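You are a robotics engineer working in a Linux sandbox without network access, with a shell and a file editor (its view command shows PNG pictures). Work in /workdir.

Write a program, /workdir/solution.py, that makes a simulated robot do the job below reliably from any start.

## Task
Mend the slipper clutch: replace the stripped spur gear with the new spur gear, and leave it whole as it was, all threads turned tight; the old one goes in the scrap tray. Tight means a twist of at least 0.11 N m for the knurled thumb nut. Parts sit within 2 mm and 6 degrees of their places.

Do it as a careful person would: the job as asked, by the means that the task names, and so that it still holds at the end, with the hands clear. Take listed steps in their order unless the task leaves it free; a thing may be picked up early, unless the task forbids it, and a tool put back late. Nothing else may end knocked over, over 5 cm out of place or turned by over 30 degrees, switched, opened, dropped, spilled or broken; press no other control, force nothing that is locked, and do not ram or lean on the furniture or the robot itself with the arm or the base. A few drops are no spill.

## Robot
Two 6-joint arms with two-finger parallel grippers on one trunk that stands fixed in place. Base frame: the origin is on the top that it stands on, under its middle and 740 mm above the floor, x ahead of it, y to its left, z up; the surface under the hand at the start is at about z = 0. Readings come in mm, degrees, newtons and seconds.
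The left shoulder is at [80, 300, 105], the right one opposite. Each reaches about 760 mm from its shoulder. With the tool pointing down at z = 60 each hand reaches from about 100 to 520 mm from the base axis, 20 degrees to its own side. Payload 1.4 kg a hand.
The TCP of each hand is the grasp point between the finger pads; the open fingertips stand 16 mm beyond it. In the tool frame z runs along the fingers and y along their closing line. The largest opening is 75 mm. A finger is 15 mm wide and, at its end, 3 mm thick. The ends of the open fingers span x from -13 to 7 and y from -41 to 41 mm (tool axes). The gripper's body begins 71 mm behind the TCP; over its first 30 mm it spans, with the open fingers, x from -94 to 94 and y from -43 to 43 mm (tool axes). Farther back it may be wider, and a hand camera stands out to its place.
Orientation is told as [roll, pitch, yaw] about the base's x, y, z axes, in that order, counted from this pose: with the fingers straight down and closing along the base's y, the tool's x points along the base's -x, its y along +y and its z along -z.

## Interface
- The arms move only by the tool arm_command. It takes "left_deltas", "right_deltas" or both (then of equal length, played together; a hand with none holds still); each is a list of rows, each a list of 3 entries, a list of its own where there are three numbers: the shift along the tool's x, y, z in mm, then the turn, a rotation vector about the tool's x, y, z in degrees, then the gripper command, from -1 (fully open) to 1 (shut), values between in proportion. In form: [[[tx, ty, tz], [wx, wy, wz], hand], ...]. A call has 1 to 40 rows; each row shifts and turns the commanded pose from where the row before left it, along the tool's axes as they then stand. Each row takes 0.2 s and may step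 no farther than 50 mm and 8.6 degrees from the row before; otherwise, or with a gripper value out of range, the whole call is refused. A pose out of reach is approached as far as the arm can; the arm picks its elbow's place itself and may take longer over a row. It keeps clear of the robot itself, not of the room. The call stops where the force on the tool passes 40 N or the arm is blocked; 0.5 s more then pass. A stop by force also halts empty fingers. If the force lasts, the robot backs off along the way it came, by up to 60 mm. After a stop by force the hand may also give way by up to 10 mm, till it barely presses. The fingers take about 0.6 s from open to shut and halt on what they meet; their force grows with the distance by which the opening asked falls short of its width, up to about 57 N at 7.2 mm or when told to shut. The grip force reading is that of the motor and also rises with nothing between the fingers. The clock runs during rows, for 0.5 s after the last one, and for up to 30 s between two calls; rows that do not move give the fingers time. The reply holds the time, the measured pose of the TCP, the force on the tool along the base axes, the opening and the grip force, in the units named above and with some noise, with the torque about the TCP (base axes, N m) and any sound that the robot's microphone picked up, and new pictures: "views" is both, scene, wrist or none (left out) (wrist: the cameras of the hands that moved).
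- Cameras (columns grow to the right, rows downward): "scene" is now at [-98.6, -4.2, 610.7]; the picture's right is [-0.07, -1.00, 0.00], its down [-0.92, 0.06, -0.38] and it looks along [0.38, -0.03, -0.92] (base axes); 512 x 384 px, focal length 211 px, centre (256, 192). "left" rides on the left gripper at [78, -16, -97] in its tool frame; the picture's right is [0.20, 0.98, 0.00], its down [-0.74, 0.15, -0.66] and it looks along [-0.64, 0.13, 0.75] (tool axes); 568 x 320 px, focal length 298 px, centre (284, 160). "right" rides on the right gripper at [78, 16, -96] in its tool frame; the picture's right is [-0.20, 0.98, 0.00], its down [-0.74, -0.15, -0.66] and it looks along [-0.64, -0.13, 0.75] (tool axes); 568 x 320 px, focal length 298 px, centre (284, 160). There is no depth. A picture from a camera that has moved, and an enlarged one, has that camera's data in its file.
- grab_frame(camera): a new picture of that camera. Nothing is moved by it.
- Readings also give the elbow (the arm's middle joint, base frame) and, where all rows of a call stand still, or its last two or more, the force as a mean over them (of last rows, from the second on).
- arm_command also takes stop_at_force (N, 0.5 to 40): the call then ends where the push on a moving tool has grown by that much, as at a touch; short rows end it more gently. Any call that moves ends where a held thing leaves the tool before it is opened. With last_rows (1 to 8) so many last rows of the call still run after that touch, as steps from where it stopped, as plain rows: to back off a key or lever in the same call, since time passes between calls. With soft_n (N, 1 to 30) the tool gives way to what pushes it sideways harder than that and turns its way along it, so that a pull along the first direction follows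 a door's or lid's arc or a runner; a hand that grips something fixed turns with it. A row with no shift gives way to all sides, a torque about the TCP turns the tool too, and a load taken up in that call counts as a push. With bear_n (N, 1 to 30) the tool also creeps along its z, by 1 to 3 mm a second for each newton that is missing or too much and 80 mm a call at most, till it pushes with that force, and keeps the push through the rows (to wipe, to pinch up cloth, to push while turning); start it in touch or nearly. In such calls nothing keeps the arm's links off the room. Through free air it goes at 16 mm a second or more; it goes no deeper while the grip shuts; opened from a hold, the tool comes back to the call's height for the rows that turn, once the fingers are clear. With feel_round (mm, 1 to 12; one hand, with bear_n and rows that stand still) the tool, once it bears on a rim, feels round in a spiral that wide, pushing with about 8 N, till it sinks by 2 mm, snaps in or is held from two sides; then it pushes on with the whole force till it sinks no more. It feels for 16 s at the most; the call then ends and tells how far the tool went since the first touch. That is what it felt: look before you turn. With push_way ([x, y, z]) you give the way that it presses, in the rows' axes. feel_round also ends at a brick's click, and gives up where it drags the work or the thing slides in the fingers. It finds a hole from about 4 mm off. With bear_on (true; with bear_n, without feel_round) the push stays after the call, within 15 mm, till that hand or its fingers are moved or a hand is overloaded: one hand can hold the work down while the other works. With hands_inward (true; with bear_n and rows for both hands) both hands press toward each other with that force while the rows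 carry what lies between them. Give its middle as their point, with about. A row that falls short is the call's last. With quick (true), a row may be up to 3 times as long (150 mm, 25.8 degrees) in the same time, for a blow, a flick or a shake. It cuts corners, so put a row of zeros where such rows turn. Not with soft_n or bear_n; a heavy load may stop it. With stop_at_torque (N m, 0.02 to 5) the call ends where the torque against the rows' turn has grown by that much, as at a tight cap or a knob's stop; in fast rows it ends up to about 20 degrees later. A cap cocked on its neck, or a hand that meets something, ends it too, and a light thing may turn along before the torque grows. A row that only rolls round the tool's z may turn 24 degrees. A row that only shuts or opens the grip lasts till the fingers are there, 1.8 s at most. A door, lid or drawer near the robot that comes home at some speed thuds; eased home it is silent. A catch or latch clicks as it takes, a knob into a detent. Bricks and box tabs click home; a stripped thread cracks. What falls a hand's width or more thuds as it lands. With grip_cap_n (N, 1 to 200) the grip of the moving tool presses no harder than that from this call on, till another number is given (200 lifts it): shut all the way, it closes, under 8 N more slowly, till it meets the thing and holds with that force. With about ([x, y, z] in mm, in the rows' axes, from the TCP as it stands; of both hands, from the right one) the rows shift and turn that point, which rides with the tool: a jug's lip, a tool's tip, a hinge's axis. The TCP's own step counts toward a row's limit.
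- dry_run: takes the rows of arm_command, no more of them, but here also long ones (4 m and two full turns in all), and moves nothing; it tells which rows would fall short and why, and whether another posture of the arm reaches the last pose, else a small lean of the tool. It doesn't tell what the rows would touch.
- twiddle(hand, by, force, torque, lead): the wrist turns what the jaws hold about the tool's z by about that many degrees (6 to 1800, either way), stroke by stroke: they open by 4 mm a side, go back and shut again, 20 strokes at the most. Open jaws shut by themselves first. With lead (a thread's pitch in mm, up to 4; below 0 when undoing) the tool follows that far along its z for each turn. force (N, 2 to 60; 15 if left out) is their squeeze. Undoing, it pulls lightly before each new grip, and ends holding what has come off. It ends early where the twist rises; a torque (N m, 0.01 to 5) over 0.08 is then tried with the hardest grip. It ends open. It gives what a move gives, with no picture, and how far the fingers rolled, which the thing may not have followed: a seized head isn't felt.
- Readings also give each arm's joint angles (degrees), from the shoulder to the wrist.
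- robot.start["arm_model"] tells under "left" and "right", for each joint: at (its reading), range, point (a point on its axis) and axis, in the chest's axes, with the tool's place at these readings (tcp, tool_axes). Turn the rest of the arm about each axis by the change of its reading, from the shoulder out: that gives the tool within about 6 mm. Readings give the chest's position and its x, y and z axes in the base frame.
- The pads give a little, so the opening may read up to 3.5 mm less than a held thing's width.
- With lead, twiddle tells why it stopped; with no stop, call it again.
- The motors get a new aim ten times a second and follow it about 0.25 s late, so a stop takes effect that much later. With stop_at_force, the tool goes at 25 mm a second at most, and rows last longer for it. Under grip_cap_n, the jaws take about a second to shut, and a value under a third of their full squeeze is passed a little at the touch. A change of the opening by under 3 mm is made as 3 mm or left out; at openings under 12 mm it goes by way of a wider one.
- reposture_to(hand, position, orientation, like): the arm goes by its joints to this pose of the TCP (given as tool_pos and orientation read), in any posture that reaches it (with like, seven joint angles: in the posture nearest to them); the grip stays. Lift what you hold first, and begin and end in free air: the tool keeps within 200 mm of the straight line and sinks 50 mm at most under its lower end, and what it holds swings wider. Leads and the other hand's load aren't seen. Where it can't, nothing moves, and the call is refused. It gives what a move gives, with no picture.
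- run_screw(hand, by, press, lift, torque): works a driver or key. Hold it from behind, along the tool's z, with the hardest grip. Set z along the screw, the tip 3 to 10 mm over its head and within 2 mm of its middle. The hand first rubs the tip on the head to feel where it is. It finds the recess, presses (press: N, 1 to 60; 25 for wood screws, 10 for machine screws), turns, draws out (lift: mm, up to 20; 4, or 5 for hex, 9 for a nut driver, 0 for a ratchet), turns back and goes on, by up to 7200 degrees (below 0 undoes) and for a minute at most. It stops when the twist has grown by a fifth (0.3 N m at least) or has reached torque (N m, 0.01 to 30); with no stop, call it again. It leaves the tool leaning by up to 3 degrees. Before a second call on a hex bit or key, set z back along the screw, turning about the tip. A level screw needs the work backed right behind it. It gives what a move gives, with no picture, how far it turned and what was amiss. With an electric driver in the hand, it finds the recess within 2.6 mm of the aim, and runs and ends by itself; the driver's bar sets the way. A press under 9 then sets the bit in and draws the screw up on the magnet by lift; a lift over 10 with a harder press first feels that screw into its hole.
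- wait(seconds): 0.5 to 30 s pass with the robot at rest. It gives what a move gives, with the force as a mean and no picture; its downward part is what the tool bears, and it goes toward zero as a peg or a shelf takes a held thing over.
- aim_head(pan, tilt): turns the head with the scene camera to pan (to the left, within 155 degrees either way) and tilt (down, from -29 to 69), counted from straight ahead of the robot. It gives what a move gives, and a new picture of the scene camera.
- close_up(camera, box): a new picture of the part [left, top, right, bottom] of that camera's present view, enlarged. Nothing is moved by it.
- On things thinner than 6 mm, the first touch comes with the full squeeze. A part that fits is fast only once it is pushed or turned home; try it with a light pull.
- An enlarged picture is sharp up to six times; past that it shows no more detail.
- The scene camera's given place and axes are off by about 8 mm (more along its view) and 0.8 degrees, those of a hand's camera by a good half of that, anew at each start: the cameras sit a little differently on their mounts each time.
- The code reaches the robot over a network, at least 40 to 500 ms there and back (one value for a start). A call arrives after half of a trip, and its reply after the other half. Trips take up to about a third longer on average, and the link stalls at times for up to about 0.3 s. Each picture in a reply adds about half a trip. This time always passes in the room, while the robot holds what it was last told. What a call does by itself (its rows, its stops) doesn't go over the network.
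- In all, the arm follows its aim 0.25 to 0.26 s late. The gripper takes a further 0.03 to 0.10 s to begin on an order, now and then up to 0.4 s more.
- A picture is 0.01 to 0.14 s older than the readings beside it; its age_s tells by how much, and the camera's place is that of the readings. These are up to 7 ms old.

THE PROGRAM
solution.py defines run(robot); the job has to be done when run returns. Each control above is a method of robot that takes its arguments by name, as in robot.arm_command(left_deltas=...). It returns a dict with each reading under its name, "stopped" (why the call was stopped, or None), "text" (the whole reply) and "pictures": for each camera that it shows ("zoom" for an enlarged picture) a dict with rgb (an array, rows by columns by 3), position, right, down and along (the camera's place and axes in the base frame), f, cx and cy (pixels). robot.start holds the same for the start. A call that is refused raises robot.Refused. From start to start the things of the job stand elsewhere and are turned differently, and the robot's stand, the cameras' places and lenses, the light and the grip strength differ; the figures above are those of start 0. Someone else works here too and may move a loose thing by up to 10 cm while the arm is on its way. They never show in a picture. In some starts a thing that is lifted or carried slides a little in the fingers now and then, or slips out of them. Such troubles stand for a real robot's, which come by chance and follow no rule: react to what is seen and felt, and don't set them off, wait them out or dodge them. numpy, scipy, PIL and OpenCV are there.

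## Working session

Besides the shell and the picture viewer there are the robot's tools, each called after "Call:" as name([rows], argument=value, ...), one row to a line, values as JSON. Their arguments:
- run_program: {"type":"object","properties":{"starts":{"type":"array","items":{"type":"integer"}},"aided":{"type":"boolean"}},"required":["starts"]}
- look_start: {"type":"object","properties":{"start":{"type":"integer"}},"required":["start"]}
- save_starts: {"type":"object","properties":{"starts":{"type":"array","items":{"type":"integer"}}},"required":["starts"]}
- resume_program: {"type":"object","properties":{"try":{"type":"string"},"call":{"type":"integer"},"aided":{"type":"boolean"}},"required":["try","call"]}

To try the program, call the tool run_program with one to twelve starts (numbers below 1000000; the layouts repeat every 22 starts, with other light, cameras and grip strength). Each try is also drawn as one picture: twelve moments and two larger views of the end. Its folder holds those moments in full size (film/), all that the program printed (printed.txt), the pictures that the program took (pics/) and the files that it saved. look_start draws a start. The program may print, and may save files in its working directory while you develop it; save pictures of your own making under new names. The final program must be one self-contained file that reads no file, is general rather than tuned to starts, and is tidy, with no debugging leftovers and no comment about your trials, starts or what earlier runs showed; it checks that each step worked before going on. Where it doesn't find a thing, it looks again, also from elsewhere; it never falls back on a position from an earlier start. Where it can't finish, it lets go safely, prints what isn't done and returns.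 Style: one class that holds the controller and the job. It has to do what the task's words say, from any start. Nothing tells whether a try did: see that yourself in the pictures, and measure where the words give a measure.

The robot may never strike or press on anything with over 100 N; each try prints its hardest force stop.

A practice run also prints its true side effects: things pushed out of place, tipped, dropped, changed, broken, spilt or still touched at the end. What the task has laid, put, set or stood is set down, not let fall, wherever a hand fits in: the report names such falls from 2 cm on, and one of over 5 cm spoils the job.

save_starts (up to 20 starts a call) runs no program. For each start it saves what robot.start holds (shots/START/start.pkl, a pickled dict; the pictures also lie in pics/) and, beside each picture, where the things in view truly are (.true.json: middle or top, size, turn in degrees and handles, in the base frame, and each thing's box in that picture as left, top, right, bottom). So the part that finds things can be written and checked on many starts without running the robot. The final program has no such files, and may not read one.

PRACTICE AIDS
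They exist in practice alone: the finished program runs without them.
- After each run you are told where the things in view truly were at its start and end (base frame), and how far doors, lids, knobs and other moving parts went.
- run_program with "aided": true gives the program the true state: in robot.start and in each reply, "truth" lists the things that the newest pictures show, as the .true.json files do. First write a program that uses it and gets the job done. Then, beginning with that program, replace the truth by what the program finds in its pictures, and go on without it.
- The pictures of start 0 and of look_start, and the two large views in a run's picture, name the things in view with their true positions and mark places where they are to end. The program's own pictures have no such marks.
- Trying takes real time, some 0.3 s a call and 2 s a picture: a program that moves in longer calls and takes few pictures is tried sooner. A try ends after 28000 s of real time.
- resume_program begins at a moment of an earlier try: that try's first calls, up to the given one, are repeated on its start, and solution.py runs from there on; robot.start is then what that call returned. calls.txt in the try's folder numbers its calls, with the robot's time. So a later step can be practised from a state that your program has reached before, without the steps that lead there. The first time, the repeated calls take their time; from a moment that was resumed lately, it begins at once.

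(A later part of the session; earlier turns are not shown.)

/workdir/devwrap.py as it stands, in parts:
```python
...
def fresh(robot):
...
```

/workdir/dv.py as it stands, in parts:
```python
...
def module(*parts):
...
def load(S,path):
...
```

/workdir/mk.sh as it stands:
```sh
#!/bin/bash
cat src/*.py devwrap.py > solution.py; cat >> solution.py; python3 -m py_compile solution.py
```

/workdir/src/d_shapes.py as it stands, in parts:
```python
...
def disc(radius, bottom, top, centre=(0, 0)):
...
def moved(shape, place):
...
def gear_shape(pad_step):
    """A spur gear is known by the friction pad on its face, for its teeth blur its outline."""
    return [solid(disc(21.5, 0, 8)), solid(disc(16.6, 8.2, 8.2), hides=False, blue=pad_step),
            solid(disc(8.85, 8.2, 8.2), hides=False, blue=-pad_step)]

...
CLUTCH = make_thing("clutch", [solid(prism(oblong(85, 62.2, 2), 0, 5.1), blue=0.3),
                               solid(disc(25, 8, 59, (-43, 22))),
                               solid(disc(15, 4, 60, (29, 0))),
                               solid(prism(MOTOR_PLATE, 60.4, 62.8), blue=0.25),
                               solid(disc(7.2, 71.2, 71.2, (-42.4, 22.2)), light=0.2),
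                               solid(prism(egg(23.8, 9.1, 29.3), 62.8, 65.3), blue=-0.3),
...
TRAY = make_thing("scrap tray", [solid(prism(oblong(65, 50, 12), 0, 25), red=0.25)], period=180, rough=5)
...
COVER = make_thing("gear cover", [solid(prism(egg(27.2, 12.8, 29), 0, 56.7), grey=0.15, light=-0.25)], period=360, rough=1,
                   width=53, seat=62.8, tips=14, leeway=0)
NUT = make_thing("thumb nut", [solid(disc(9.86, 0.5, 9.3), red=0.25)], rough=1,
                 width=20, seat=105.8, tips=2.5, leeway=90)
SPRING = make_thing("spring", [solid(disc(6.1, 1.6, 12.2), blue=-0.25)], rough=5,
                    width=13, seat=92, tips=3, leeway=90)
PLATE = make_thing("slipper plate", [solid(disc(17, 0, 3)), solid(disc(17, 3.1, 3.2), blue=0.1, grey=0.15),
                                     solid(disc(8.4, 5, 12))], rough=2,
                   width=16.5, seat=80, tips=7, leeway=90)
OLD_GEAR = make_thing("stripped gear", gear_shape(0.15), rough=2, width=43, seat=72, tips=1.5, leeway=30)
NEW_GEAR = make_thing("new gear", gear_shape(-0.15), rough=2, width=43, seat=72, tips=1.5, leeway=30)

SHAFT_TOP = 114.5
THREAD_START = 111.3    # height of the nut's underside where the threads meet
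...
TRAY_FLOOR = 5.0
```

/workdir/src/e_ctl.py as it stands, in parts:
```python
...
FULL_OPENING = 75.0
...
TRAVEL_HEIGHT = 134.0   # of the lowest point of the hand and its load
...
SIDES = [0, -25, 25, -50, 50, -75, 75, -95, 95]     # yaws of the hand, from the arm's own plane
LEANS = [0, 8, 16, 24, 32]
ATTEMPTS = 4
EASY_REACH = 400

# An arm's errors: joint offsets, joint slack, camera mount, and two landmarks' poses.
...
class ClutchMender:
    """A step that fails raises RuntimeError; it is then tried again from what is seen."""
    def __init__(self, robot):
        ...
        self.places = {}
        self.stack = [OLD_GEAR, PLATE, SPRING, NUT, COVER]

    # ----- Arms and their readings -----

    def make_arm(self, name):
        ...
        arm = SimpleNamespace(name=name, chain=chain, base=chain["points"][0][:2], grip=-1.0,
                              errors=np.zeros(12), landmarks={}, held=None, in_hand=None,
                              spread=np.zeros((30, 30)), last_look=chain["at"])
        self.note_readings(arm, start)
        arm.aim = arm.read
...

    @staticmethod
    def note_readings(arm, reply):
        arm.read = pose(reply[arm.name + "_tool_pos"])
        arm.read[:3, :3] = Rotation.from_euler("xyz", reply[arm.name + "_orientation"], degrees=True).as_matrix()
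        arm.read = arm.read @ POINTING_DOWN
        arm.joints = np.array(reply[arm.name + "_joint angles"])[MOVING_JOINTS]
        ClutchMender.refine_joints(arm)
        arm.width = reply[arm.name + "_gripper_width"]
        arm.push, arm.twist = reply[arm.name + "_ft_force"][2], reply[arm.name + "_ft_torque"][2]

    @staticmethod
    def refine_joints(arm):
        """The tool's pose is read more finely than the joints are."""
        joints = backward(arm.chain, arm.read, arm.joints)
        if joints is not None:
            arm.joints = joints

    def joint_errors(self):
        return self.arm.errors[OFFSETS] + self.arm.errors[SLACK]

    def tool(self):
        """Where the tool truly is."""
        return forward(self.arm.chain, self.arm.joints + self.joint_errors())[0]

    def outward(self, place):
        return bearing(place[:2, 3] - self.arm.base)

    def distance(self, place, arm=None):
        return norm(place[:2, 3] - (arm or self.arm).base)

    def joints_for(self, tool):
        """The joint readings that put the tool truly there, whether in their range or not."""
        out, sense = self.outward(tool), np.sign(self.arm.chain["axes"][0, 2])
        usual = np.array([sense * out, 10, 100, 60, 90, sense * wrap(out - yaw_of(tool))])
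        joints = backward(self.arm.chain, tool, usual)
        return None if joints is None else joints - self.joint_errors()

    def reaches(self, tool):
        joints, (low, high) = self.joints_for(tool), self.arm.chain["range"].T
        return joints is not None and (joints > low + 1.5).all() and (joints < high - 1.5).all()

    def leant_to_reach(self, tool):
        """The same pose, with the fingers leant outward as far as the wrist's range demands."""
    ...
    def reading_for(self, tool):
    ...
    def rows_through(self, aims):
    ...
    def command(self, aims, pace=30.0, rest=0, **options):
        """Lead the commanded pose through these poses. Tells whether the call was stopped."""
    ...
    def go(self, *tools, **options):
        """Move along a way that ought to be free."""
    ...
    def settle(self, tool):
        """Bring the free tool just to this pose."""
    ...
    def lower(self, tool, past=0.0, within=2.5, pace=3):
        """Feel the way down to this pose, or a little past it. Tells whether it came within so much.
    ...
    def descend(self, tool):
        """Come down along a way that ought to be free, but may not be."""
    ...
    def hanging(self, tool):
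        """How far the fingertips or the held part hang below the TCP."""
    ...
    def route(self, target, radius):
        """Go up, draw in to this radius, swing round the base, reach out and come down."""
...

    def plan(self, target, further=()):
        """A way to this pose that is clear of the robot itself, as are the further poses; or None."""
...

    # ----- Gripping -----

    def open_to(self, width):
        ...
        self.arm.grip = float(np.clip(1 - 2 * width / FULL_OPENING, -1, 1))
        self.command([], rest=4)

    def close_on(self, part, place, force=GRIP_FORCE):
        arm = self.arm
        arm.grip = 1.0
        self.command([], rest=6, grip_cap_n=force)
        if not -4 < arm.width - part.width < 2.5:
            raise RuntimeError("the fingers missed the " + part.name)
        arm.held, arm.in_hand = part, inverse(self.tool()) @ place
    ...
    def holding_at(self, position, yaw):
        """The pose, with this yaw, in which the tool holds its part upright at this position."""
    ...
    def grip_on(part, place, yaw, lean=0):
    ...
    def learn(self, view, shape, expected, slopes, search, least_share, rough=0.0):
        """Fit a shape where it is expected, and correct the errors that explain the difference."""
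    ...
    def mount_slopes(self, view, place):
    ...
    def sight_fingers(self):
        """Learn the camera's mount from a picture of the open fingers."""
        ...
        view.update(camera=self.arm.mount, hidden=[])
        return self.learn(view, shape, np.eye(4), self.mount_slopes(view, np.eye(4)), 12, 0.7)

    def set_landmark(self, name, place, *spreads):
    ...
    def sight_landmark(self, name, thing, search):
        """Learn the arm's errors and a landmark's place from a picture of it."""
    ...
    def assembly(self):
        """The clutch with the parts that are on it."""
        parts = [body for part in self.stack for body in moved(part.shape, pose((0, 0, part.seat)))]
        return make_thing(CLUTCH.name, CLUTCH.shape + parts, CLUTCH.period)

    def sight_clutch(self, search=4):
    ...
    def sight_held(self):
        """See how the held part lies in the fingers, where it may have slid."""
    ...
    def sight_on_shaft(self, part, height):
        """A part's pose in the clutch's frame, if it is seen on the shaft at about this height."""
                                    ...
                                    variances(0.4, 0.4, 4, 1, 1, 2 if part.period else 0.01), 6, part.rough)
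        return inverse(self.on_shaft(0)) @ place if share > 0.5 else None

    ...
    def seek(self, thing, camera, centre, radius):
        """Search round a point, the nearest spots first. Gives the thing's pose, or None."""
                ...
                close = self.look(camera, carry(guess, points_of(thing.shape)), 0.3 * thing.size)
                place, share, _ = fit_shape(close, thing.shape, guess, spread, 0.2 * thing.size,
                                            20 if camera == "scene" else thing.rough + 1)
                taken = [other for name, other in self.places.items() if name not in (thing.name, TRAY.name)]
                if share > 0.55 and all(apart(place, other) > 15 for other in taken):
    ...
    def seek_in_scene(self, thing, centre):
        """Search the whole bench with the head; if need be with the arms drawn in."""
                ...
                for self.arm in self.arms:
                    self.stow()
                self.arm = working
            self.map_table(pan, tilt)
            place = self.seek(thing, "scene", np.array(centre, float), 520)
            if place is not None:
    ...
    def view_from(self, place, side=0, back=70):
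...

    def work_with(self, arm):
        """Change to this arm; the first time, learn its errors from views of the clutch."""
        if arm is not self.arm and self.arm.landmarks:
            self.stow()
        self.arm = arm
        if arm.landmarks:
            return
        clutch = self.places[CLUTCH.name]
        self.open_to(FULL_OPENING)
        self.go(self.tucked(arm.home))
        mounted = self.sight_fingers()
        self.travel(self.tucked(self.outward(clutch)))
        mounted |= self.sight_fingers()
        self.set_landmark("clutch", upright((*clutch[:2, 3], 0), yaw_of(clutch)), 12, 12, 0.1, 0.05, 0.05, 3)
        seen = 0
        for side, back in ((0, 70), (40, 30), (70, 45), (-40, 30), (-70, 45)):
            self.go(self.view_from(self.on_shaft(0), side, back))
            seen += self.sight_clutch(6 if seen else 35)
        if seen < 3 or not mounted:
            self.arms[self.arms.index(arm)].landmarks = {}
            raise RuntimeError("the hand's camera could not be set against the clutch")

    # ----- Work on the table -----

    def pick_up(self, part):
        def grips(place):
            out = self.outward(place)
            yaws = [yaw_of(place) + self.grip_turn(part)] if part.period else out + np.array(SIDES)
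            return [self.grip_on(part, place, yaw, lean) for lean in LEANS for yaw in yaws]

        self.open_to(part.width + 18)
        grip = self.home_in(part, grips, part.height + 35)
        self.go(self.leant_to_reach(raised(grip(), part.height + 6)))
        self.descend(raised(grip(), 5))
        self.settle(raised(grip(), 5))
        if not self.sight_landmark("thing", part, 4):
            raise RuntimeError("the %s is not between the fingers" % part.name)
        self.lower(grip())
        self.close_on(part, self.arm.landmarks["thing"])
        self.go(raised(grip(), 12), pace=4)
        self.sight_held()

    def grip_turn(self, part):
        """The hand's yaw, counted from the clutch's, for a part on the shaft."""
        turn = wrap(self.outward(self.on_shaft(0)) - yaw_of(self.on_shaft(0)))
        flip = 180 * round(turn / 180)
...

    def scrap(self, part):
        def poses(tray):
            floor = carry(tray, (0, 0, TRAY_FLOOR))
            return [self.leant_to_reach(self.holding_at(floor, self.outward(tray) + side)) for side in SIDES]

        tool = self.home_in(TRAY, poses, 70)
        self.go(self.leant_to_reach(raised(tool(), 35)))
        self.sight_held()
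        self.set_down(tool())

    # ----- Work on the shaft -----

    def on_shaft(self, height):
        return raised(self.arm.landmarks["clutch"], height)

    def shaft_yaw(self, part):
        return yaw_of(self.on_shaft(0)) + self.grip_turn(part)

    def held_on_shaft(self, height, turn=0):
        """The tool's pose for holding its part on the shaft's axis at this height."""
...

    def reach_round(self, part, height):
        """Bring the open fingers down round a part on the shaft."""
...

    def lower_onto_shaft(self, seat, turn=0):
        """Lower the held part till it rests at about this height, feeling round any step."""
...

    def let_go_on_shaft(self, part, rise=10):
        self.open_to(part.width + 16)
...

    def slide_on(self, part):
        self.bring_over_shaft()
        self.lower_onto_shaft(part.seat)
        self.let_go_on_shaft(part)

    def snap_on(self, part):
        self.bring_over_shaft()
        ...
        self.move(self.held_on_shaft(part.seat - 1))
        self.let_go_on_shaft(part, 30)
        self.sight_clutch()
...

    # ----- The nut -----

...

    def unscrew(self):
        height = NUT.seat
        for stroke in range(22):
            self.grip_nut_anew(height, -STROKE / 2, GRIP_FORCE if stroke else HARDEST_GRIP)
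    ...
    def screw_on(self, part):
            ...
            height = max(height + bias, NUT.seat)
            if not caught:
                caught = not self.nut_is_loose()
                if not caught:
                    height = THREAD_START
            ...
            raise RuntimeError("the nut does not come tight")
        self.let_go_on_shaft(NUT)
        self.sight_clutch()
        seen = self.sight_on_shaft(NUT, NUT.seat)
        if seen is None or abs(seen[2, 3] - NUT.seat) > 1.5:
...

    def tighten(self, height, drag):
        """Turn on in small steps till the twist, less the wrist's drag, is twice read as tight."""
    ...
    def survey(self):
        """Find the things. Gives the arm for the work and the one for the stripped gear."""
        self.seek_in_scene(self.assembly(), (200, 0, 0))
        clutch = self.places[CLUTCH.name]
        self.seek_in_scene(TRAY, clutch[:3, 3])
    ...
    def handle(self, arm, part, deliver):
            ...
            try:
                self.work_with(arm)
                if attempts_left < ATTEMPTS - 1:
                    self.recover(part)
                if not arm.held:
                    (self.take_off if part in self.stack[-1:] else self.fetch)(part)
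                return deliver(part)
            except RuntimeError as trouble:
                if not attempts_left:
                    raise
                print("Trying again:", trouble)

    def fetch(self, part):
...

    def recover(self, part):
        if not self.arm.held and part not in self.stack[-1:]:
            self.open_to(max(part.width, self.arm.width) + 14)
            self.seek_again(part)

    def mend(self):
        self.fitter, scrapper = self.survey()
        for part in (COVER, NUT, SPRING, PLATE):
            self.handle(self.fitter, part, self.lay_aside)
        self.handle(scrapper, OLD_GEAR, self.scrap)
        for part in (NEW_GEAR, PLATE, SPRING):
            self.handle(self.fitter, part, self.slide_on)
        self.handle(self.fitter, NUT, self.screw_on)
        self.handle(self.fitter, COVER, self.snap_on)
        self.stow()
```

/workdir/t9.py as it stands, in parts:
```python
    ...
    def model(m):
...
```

```bash
cd /workdir && cp -r src old/src_025 && cat > tmp/ed1.py <<'E'
import re
p='src/e_ctl.py'; s=open(p).read()
def rep(a,b,n=1):
    global s
    assert s.count(a)==n,(s.count(a),a)
    s=s.replace(a,b)
def between_(a,b,new):
    global s
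    i=s.index(a); j=s.index(b,i); s=s[:i]+new+s[j:]

rep('''ATTEMPTS = 4
EASY_REACH = 400
''','''ATTEMPTS = 6
EASY_REACH = 400
MAST_ROOM = 60          # between the gripper's body and the axis of the head's mast
''')
rep('''        self.stack = [OLD_GEAR, PLATE, SPRING, NUT, COVER]
''','''        self.stack = [OLD_GEAR, PLATE, SPRING, NUT, COVER]
        self.proud = 0.0        # how far the stack's top part stands above its seat
        self.hindered = []      # yaws at which the hand could not come down round a loose part
''')
rep('''                              errors=np.zeros(12), landmarks={}, held=None, in_hand=None,
                              spread=np.zeros((30, 30)), last_look=chain["at"])''',
'''                              errors=np.zeros(12), landmarks={}, held=None, in_hand=None,
                              spread=np.zeros((30, 30)), last_look=chain["at"],
                              at_work=False, knows_mount=False, knows_clutch=False)''')

between_('    def plan(self, target','    # ----- Gripping','''    @staticmethod
    def mast_room(tool):
        return min(MAST_ROOM + 15, outside_by(hull_of(carry(tool, GRIPPER_BODY)[:, :2]), np.zeros(2)))

    def plan(self, target, further=()):
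        """A way to this pose that is clear of the robot itself, as are the further poses; or None."""
        nearer = min(self.distance(self.tool()), self.distance(target))
        room = min(MAST_ROOM, self.mast_room(self.tool()), self.mast_room(target)) - 8
        for radius in (nearer if apart(self.tool(), target) < 80 else np.clip(nearer, 150, 230), 150, 120):
            try:
                path = self.route(target, radius)
                aims = [self.reading_for(step) for step in path[::-(len(path) // 30 + 1)][::-1] + [target, *further]]
            except RuntimeError:
                continue
            if radius == 120 or all(self.mast_room(step) > room for step in path):
                trial = self.robot.dry_run(**{self.arm.name + "_deltas": self.rows_through(aims)})
                if "every row is in reach" in trial["text"]:
                    return path
        return None

    def travel(self, target):
        path = self.plan(target)
        if path is None:
            raise RuntimeError("there is no clear way for the arm")
        self.go(*path)

    def hover_over(self, tools, hover):
        """Go to so far above the first of these poses that the hand can come down to, if possible
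        with room to spare. Gives the pose's index, or None."""
        for spare, room in ((18, MAST_ROOM + 10), (18, MAST_ROOM), (0, MAST_ROOM), (0, MAST_ROOM / 2)):
            for index, tool in enumerate(tools):
                if self.mast_room(tool) > room and self.reaches(tool):
                    further = [raised(tool, up) @ pose((out, 0, 0)) for up in (hover, 0) for out in (-spare, spare)]
                    path = self.plan(raised(tool, hover), further)
                    if path is not None:
                        self.go(*path)
                        return index
        return None

    def rise(self):
        """Go straight up to the height for travelling."""
        tool = self.tool()
        missing = TRAVEL_HEIGHT + self.hanging(tool) - tool[2, 3]
        if missing > 2:
            self.go(*[self.leant_to_reach(raised(tool, up)) for up in np.linspace(0, missing, int(missing / 20) + 2)[1:]])

    def swing_to(self, out):
        """Draw the hand in, high and close to the arm's base, and swing it round to this bearing."""
        now = self.outward(self.tool())
        tucked = [tool_pose((*(self.arm.base + 150 * heading(angle)), 220), angle, 28)
                  for angle in np.linspace(now, out, int(abs(out - now) / 8) + 2)]
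        if self.arm.at_work:
            self.travel(tucked[0])
        self.go(*tucked)

    def stow(self):
        self.swing_to(self.arm.home)
        self.arm.at_work = False

''')
rep('''        self.command([], rest=4)

    def close_on''','''        self.command([], rest=4)

    def open_for(self, width):
        """Set the opening where the fingers are clear of everything."""
        self.rise()
        self.open_to(width)

    def close_on''')
rep('''        return self.learn(view, shape, np.eye(4), self.mount_slopes(view, np.eye(4)), 12, 0.7)''',
'''        self.arm.knows_mount |= self.learn(view, shape, np.eye(4), self.mount_slopes(view, np.eye(4)), 12, 0.6)''')
rep('''        parts = [body for part in self.stack for body in moved(part.shape, pose((0, 0, part.seat)))]
''','''        parts = [body for part in self.stack
                 for body in moved(part.shape, pose((0, 0, part.seat + self.proud * (part is self.stack[-1]))))]
''')
rep('''                place, share, _ = fit_shape(close, thing.shape, guess, spread, 0.2 * thing.size,
                                            20 if camera == "scene" else thing.rough + 1)
''','''                fits = [fit_shape(close, thing.shape, guess @ upright((0, 0, 0), turn), spread, 0.2 * thing.size,
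                                  20 if camera == "scene" else thing.rough + 1)
                        for turn in range(0, max(thing.period, 1), 180)]
                place, share, _ = max(fits, key=lambda fit: fit[1])
''')
rep('''        self.stow()
        self.seek_in_scene(thing, last[:3, 3])
''','''        self.stow()
        self.seek_in_scene(thing, last[:3, 3])
        self.work_with(self.arm)
''')
between_('    def work_with(self, arm)','    # ----- Work on the table','''    def work_with(self, arm):
        """Put the other arm away, and bring this one round to the clutch."""
        if arm is not self.arm and self.arm.at_work:
            self.stow()
        self.arm = arm
        if not arm.at_work:
            if not arm.knows_mount:
                self.swing_to(arm.home)
                self.sight_fingers()
            self.swing_to(self.outward(self.places[CLUTCH.name]))
            arm.at_work = True
        if not arm.knows_clutch:
            self.calibrate()

    def calibrate(self):
        """Learn the arm's errors and the clutch's place from views of it from several sides."""
        arm, clutch = self.arm, self.places[CLUTCH.name]
        if not arm.held:
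            self.open_for(FULL_OPENING)
            self.sight_fingers()
        self.set_landmark("clutch", upright((*clutch[:2, 3], 0), yaw_of(clutch)), 12, 12, 0.1, 0.05, 0.05, 3)
        seen = 0
        for side, back in ((0, 70), (40, 30), (70, 45), (-40, 30), (-70, 45)):
            self.go(self.view_from(self.on_shaft(0), side, back))
            if not arm.knows_mount:
                self.sight_fingers()
            seen += self.sight_clutch(6 if seen else 60)
        arm.knows_clutch = seen >= 3 and arm.knows_mount
        if not arm.knows_clutch:
            self.find_clutch()
            raise RuntimeError("the hand's camera could not be set against the clutch")

    def find_clutch(self):
        if self.arm.at_work:
            self.stow()
        self.seek_in_scene(self.assembly(), (200, 0, 0))

''')
between_('    def pick_up(self, part)','    def grip_turn','''    def pick_up(self, part):
        def grips(place):
            yaws = [yaw_of(place) + self.grip_turn(part)] if part.period else self.outward(place) + np.array(SIDES)
            untried = [yaw for yaw in yaws if all(abs(wrap(2 * (yaw - other))) > 70 for other in self.hindered)]
            return [self.grip_on(part, place, yaw, lean) for lean in LEANS for yaw in untried or yaws]

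        self.open_for(part.width + 18)
        grip = self.home_in(part, grips, part.height + 35)
        self.hindered.append(yaw_of(grip()))
        self.go(self.leant_to_reach(raised(grip(), part.height + 6)))
        self.descend(raised(grip(), 5))
        self.settle(raised(grip(), 5))
        if not self.sight_landmark("thing", part, 4):
            raise RuntimeError("the %s is not between the fingers" % part.name)
        self.lower(grip())
        self.close_on(part, self.arm.landmarks["thing"])
        self.hindered = []
        self.go(raised(grip(), 12), pace=4)
        self.sight_held()

''')
between_('    def scrap(self, part)','    # ----- Work on the shaft','''    def scrap(self, part):
        def poses(tray):
            yaws = self.outward(tray) + np.array(SIDES)
            floors = [carry(tray, (0, 0, TRAY_FLOOR)) + (*(-7 * heading(yaw)), 0) for yaw in yaws]
            return [self.leant_to_reach(self.holding_at(floor, yaw)) for floor, yaw in zip(floors, yaws)]

        tool = self.home_in(TRAY, poses, 70)
        self.go(self.leant_to_reach(raised(tool(), 35)))
        self.sight_held()
        if not self.sight_landmark("thing", TRAY, 6):
            raise RuntimeError("the scrap tray is not under the hand")
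        self.set_down(tool())
        self.go(self.leant_to_reach(raised(self.tool(), 45)))
        self.sight_landmark("thing", TRAY, 15)
        place = self.seek(part, "hand", self.places[part.name][:3, 3], 0)
        if place is None or apart(place, self.arm.landmarks["thing"]) > 40:
            raise RuntimeError("the %s is not seen in the tray" % part.name)

''')
between_('    def reach_round(self','    def lower_onto_shaft','''    def travel_over_shaft(self, tool):
        self.travel(tool)
        if not (self.sight_clutch() or self.sight_clutch(20)):
            self.arm.knows_clutch = False
            raise RuntimeError("the clutch is not where it was")

    def hover_over_stack(self, part):
        self.open_for(part.width + 14)
        self.travel_over_shaft(self.grip_on(part, self.on_shaft(TRAVEL_HEIGHT - part.tips), self.shaft_yaw(part)))

    def take_off(self, part):
        def grip():
            return self.grip_on(part, self.on_shaft(height), self.shaft_yaw(part))

        height = part.seat + self.proud
        self.hover_over_stack(part)
        self.descend(raised(grip(), 4))
        self.sight_clutch()
        self.lower(grip())
        self.settle(grip())
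        if part is NUT:
            self.unscrew(height)
        else:
            self.close_on(part, self.on_shaft(height))
        self.stack.pop()
        self.proud = 0.0
        self.go(self.held_on_shaft(SHAFT_TOP + 5, wrap(yaw_of(self.tool()) - self.shaft_yaw(part))), pace=4)
        self.sight_held()

    def bring_over_shaft(self, turn=0):
        self.travel_over_shaft(self.held_on_shaft(SHAFT_TOP + 8, turn))
        self.sight_held()
        self.go(self.held_on_shaft(SHAFT_TOP + 3, turn))
        self.settle(self.held_on_shaft(SHAFT_TOP + 3, turn))

''')
between_('    def let_go_on_shaft','    def slide_on','''    def let_go_on_shaft(self, part):
        """Let go, draw back and see that the part is on its seat."""
        self.open_to(part.width + 16)
        if part not in self.stack:
            self.stack.append(part)
        self.places.pop(part.name, None)
        self.rise()
        self.sight_clutch()
        seen = self.sight_on_shaft(part, part.seat)
        if seen is None or abs(seen[2, 3] - part.seat) > 0.3 + part.rough or tilt_of(seen) > 3:
            raise RuntimeError("the %s does not sit right" % part.name)

''')
between_('        self.let_go_on_shaft(part, 30)','    # ----- The nut','''        self.let_go_on_shaft(part)

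''')
rep('''    def unscrew(self):
        height = NUT.seat
''','''    def unscrew(self, height):
''')
rep('''                if not caught:
                    height = THREAD_START
''','''                if caught:
                    self.stack.append(NUT)
                else:
                    height = THREAD_START
''')
between_('        self.let_go_on_shaft(NUT)','    def tighten','''        self.let_go_on_shaft(NUT)

''')
rep('''        self.seek_in_scene(self.assembly(), (200, 0, 0))
        clutch = self.places''','''        self.find_clutch()
        clutch = self.places''')
rep("(self.take_off if part in self.stack[-1:] else self.fetch)(part)","(self.take_off if part in self.stack else self.fetch)(part)")
rep('''            try:
                self.work_with(arm)
                if attempts_left < ATTEMPTS - 1:''','''            try:
                self.work_with(arm)
                if attempts_left < ATTEMPTS - 1 and not arm.held:''')
rep('''            except RuntimeError as trouble:
                if not attempts_left:
                    raise
                print("Trying again:", trouble)
''','''            except (RuntimeError, self.robot.Refused) as trouble:
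                if self.arm.held in self.stack or not self.arm.held and self.arm.grip == 1:
                    self.open_to(self.arm.width + 14)
                if not attempts_left:
                    raise
                print("Trying again:", trouble)
''')
i=s.index('    def recover(self, part)')
s=s[:i]+'''    def recover(self, part):
        """Find out where a part has got to: on the shaft, or elsewhere."""
        if part in self.stack:
            self.stack.pop()
            self.places[part.name] = self.on_shaft(0)
        self.proud = 0.0
        if apart(self.places[part.name], self.on_shaft(0)) < 50:
            self.hover_over_stack(part)
            for height in np.arange(part.seat, SHAFT_TOP + 2, 5):
                seen = self.sight_on_shaft(part, height)
                if seen is not None:
                    self.stack.append(part)
                    self.proud = max(0.0, seen[2, 3] - part.seat)
                    return
        self.open_for(FULL_OPENING)
        self.seek_again(part)

    def withdraw(self):
        """Leave the hands empty and clear."""
        try:
            if self.arm.held:
                self.lay_aside(self.arm.held)
            if self.arm.at_work:
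                self.stow()
        except (RuntimeError, self.robot.Refused) as trouble:
            print("The hand is not clear:", trouble)

    def mend(self):
        steps = [(part, self.lay_aside, "taken off") for part in (COVER, NUT, SPRING, PLATE)]
        steps += [(OLD_GEAR, self.scrap, "put in the scrap tray")]
        steps += [(part, self.slide_on, "put on") for part in (NEW_GEAR, PLATE, SPRING)]
        steps += [(NUT, self.screw_on, "screwed on tight"), (COVER, self.snap_on, "snapped on")]
        try:
            self.fitter, scrapper = self.survey()
            while steps:
                part, deliver, _ = steps[0]
                self.handle(scrapper if part is OLD_GEAR else self.fitter, part, deliver)
                steps.pop(0)
        except (RuntimeError, self.robot.Refused) as trouble:
            print("Giving up:", trouble)
        self.withdraw()
        for part, _, state in steps:
            print("Not done: the %s is not %s." % (part.name, state))
        if not steps:
            print("The clutch is mended.")


def run(robot):
    ClutchMender(robot).mend()
'''
open(p,'w').write(s)
p='src/d_shapes.py'; s=open(p).read()
rep('SHAFT_TOP = 114.5','GRIPPER_BODY = prism(oblong(94, 43, 10), -101, -71)\nSHAFT_TOP = 114.5')
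open(p,'w').write(s)
E
python3 tmp/ed1.py && cat > full.py <<'E'
def run(robot):
    job = fresh(robot)
    job.mend(); print('calls', _N[0])
E
./mk.sh < full.py && echo ok
```

```text
ok
```

```bash
cd /workdir && cat > t21.py <<'E'
import dv, glob, pickle, numpy as np, collections
m=dv.module(); globals().update({k:v for k,v in vars(m).items() if not k.startswith('__')})
np.set_printoptions(precision=2,suppress=True,linewidth=200)
order=[None,PLATE,SPRING,NUT,COVER]; nb={7:0,10:1,13:2,14:3,15:4,16:5}
res=collections.defaultdict(list)
for f in sorted(glob.glob('runs/025_start*/f*.pkl')):
    D=pickle.load(open(f,'rb'))
    if not D['who'].startswith('sight_clutch<reach_round') or D['share']<0.7: continue
    D,v=dv.load(m,f); n=nb[len(D['shape'])]
    if v['camera'][2,3]<235: continue
    parts=[OLD_GEAR,PLATE,SPRING,NUT,COVER]
    for kind,part in [('present',parts[n-1])]+([('absent',parts[n])] if n<5 else [])+([('absent-new',NEW_GEAR)] if n==1 else []):
        out=[]
        for h in np.arange(part.seat,SHAFT_TOP+2,5):
            e=raised(D['place'],h)
            place,share,_=fit_shape(v,part.shape,e,variances(0.4,0.4,4,1,1,2 if part.period else 0.01),6,part.rough)
            out.append((share,(inverse(D['place'])@place)[2,3]-part.seat))
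        out=np.array(out)
        res[kind,part.name].append(out[0] if kind=='present' else out[out[:,0].argmax()])
for k,v in res.items(): v=np.array(v); print(k,len(v),'\n  share',v[:,0],'\n  dz',v[:,1])
E
python3 t21.py
```

```text
(no output)
```

```bash
cd /workdir && python3 - <<'E'
import pickle,glob
for f in sorted(glob.glob('runs/025_start1/f*.pkl'))[8:40]:
    D=pickle.load(open(f,'rb')); print(f[-8:],D['who'],len(D['shape']),round(D['share'],2),D['view']['camera'][2,3].round())
E
```

```text
f009.pkl sight_clutch 16 0.91 243.0
f010.pkl sight_clutch 16 0.95 243.0
f011.pkl sight_clutch 16 1.0 242.0
f012.pkl sight_clutch 16 0.95 242.0
f013.pkl sight_clutch 16 0.97 240.0
f014.pkl sight_clutch 16 0.99 187.0
f015.pkl sight_held<take_off 1 0.88 -90.0
f016.pkl sight_held<take_off 1 0.91 -90.0
f017.pkl sight_held<lay_aside 1 0.95 -90.0
f018.pkl sight_held<lay_aside 1 0.95 -90.0
f019.pkl sight_clutch 15 0.96 240.0
f020.pkl sight_clutch 15 0.96 218.0
f021.pkl sight_held<take_off 1 0.93 -90.0
f022.pkl sight_held<take_off 1 0.98 -90.0
f023.pkl sight_held<lay_aside 1 0.98 -90.0
f024.pkl sight_held<lay_aside 1 0.98 -90.0
f025.pkl sight_clutch 14 0.89 238.0
f026.pkl sight_clutch 14 0.89 204.0
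f027.pkl sight_held<take_off 1 0.86 -90.0
f028.pkl sight_held<take_off 1 0.81 -90.0
f029.pkl sight_held<lay_aside 1 0.97 -90.0
f030.pkl sight_held<lay_aside 1 0.97 -90.0
f031.pkl sight_clutch 13 0.91 239.0
f032.pkl sight_clutch 13 0.87 197.0
f033.pkl sight_held<take_off 3 0.83 -90.0
f034.pkl sight_held<take_off 3 0.64 -90.0
f035.pkl sight_held<lay_aside 3 0.95 -90.0
f036.pkl sight_held<lay_aside 3 0.98 -90.0
f037.pkl sight_clutch 10 0.89 241.0
f038.pkl sight_clutch 10 0.83 184.0
f039.pkl sight_held<take_off 3 0.69 -90.0
f040.pkl sight_held<take_off 3 0.68 -90.0
```

```bash
cd /workdir && sed -i "s/startswith('sight_clutch<reach_round')/__eq__('sight_clutch')/; s/v\['camera'\]\[2,3\]<235/not 230<v['camera'][2,3]/; s/^for f in sorted(glob.glob('runs\/025_start\*\/f\*.pkl')):/for f in sorted(glob.glob('runs\/025_start*\/f*.pkl')):\n    if int(f[-7:-4])<13: continue/" t21.py && time python3 t21.py
```

```text
('present', 'gear cover') 30 
  share [1.   0.95 0.97 0.92 0.23 0.98 0.97 0.16 0.51 0.95 0.93 0.97 0.95 0.2  0.98 0.2  1.   1.   0.96 0.95 0.94 0.96 0.98 0.21 0.94 0.2  0.96 0.94 0.2  0.95] 
  dz [-0.07 -0.    0.13  0.12 10.48  0.19  0.13  9.47  4.48  0.   -0.62 -0.03  0.11  9.59  0.03  8.66  0.21 -0.16  0.16  0.2  -0.12  0.05  0.17  9.73 -0.04  8.7   0.03  0.19  9.26  0.15]
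('present', 'thumb nut') 23 
  share [0.91 0.   0.98 0.   0.93 0.   0.98 0.98 0.   0.91 0.95 1.   0.   1.   0.98 0.93 0.   0.93 0.   0.95 0.98 0.   0.93] 
  dz [-0.52 -0.   -0.35 -0.   -0.28 -0.    0.13 -0.5  -0.   -0.29 -0.32 -0.29 -0.   -0.24 -0.4  -0.53 -0.   -0.34 -0.   -0.22 -0.7  -0.   -0.39]
('absent', 'gear cover') 23 
  share [0.34 0.26 0.16 0.25 0.13 0.17 0.26 0.2  0.21 0.3  0.21 0.2  0.21 0.17 0.19 0.17 0.23 0.18 0.2  0.31 0.29 0.25 0.29] 
  dz [13.89  9.6  24.22 11.42 16.34 11.68 14.92 19.59 11.59 16.26 17.99 16.81 10.64 16.99 15.53 11.09 14.24 15.28  9.47 18.52 17.53 10.94 20.32]
('present', 'spring') 15 
  share [0.55 0.86 0.55 0.52 0.71 0.64 0.81 0.62 0.72 0.52 0.77 0.66 0.71 0.69 0.66] 
  dz [-0.95  0.25 -0.31  2.37 -0.74 -0.21  1.1   0.14 -0.63  1.    0.56  0.74 -0.4  -0.45 -0.65]
('absent', 'thumb nut') 15 
  share [0.02 0.04 0.12 0.12 0.04 0.02 0.   0.12 0.02 0.02 0.12 0.03 0.02 0.02 0.  ] 
  dz [ -0.05  -0.   -14.84 -13.54  -1.56  -0.    -0.91 -13.68  -0.04   5.    -1.5   -6.76  -0.07  -0.    -0.  ]
('present', 'slipper plate') 19 
  share [0.97 0.09 0.95 0.12 0.95 0.18 0.9  0.17 0.95 0.14 0.97 0.96 0.14 0.97 0.2  0.95 0.95 0.14 0.95] 
  dz [1.31 3.99 1.65 7.08 1.66 6.06 1.63 5.2  1.63 5.47 1.25 1.23 4.89 1.42 4.83 1.23 1.66 5.33 1.67]
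('absent', 'spring') 19 
  share [0.07 0.05 0.2  0.   0.17 0.05 0.03 0.   0.17 0.1  0.03 0.07 0.11 0.18 0.15 0.07 0.03 0.04 0.1 ] 
  dz [ 0.78 10.    2.55 -0.    3.62 11.02 -0.25  0.04  2.23  1.03 -0.42 -0.22  1.27  2.57  1.28 -0.32  0.54  4.46  1.86]
('present', 'stripped gear') 45 
  share [0.24 0.81 0.78 0.69 0.69 0.68 0.1  0.8  0.09 0.73 0.17 0.78 0.65 0.69 0.7  0.74 0.76 0.11 0.78 0.12 0.27 0.82 0.85 0.72 0.71 0.69 0.77 0.12 0.82 0.12 0.69 0.11 0.33 0.76 0.76 0.69 0.67 0.66 0.07
 0.31 0.88 0.75 0.66 0.69 0.71] 
  dz [-1.75 -0.63 -0.98 -0.6  -0.8  -0.59 13.75 -1.04 16.78 -0.84 15.51 -0.37 -0.25 -1.11 -0.49 -0.85 -1.08 13.92 -0.62 14.92 -2.41  0.4  -0.65 -0.2  -0.49 -1.08 -1.08 14.3  -1.02 14.27 -0.96 13.22 -4.76
  0.24 -0.57 -0.42 -0.58 -0.75 15.17 -5.03 -1.28 -0.63 -0.91 -0.7  -0.89]
('absent', 'slipper plate') 45 
  share [0.27 0.84 0.87 0.79 0.86 0.67 0.54 0.81 0.23 0.7  0.23 1.   0.66 0.76 0.74 0.74 0.82 0.21 0.79 0.19 0.18 0.91 1.   0.75 0.81 0.7  0.77 0.19 0.75 0.19 0.67 0.19 0.25 0.81 0.86 0.78 0.87 0.62 0.21
 0.29 0.92 0.91 0.86 0.87 0.76] 
  dz [ 1.32 -4.06 -3.14 -1.95 -2.48 -4.36 35.02 -4.76 17.61 -4.4  15.72 -2.66 -2.16 -2.78 -2.01 -2.68 -4.85 13.33 -4.27 14.4  13.43 -2.85 -3.86 -1.7  -2.31 -4.81 -4.57 12.75 -4.37 13.33 -4.56 11.65 -7.95
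 -3.19 -3.07 -1.83 -1.87 -4.31 15.8   1.74 -4.91 -3.   -2.47 -2.37 -4.23]
('absent-new', 'new gear') 45 
  share [0.23 0.18 0.13 0.18 0.19 0.15 0.94 0.14 0.98 0.14 1.   0.16 0.14 0.15 0.16 0.19 0.12 0.95 0.14 1.   0.18 0.14 0.16 0.23 0.18 0.13 0.11 1.   0.13 1.   0.15 0.96 0.17 0.15 0.18 0.2  0.15 0.14 0.97
 0.18 0.23 0.16 0.21 0.18 0.12] 
  dz [ 7.95 10.51 10.19 14.09 10.59  9.34 -1.6  19.62 -0.83 19.93 -1.18 -8.56 12.07 10.67 13.43 11.09  8.24 -0.67 19.49 -1.35  6.13 12.01 10.18 13.32 11.99  8.51 10.5  -0.79  9.14 -1.27 13.79 -1.18  4.02
 13.08 12.29 14.86 12.95  8.96 -0.38  3.06 10.25 10.91 12.04 10.23  8.97]
('absent', 'stripped gear') 7 
  share [0.   0.   0.02 0.   0.   0.   0.04] 
  dz [-0.   -0.    4.61 -0.   -0.   -0.   15.25]
real	1m5.880s
user	1m5.740s
sys	0m1.007s
```

```bash
cd /workdir && python3 - <<'E'
p='src/e_ctl.py'; s=open(p).read()
s=s.replace("return inverse(self.on_shaft(0)) @ place if share > 0.5 else None","return inverse(self.on_shaft(0)) @ place if share > 0.4 else None")
s=s.replace("""                if seen is not None:
                    self.stack.append(part)""","""                if seen is not None and seen[2, 3] > part.seat - 1.7:
                    self.stack.append(part)""")
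open(p,'w').write(s)
p='src/d_shapes.py'; s=open(p).read()
s=s.replace("solid(disc(17, 3.1, 3.2), blue=0.1, grey=0.15)","solid(disc(17.12, 3.1, 3.2), blue=0.1, grey=0.15)").replace("disc(16.6, 8.2, 8.2)","disc(16.53, 8.2, 8.2)")
open(p,'w').write(s)
E
./mk.sh < full.py
```

```text
(no output)
```

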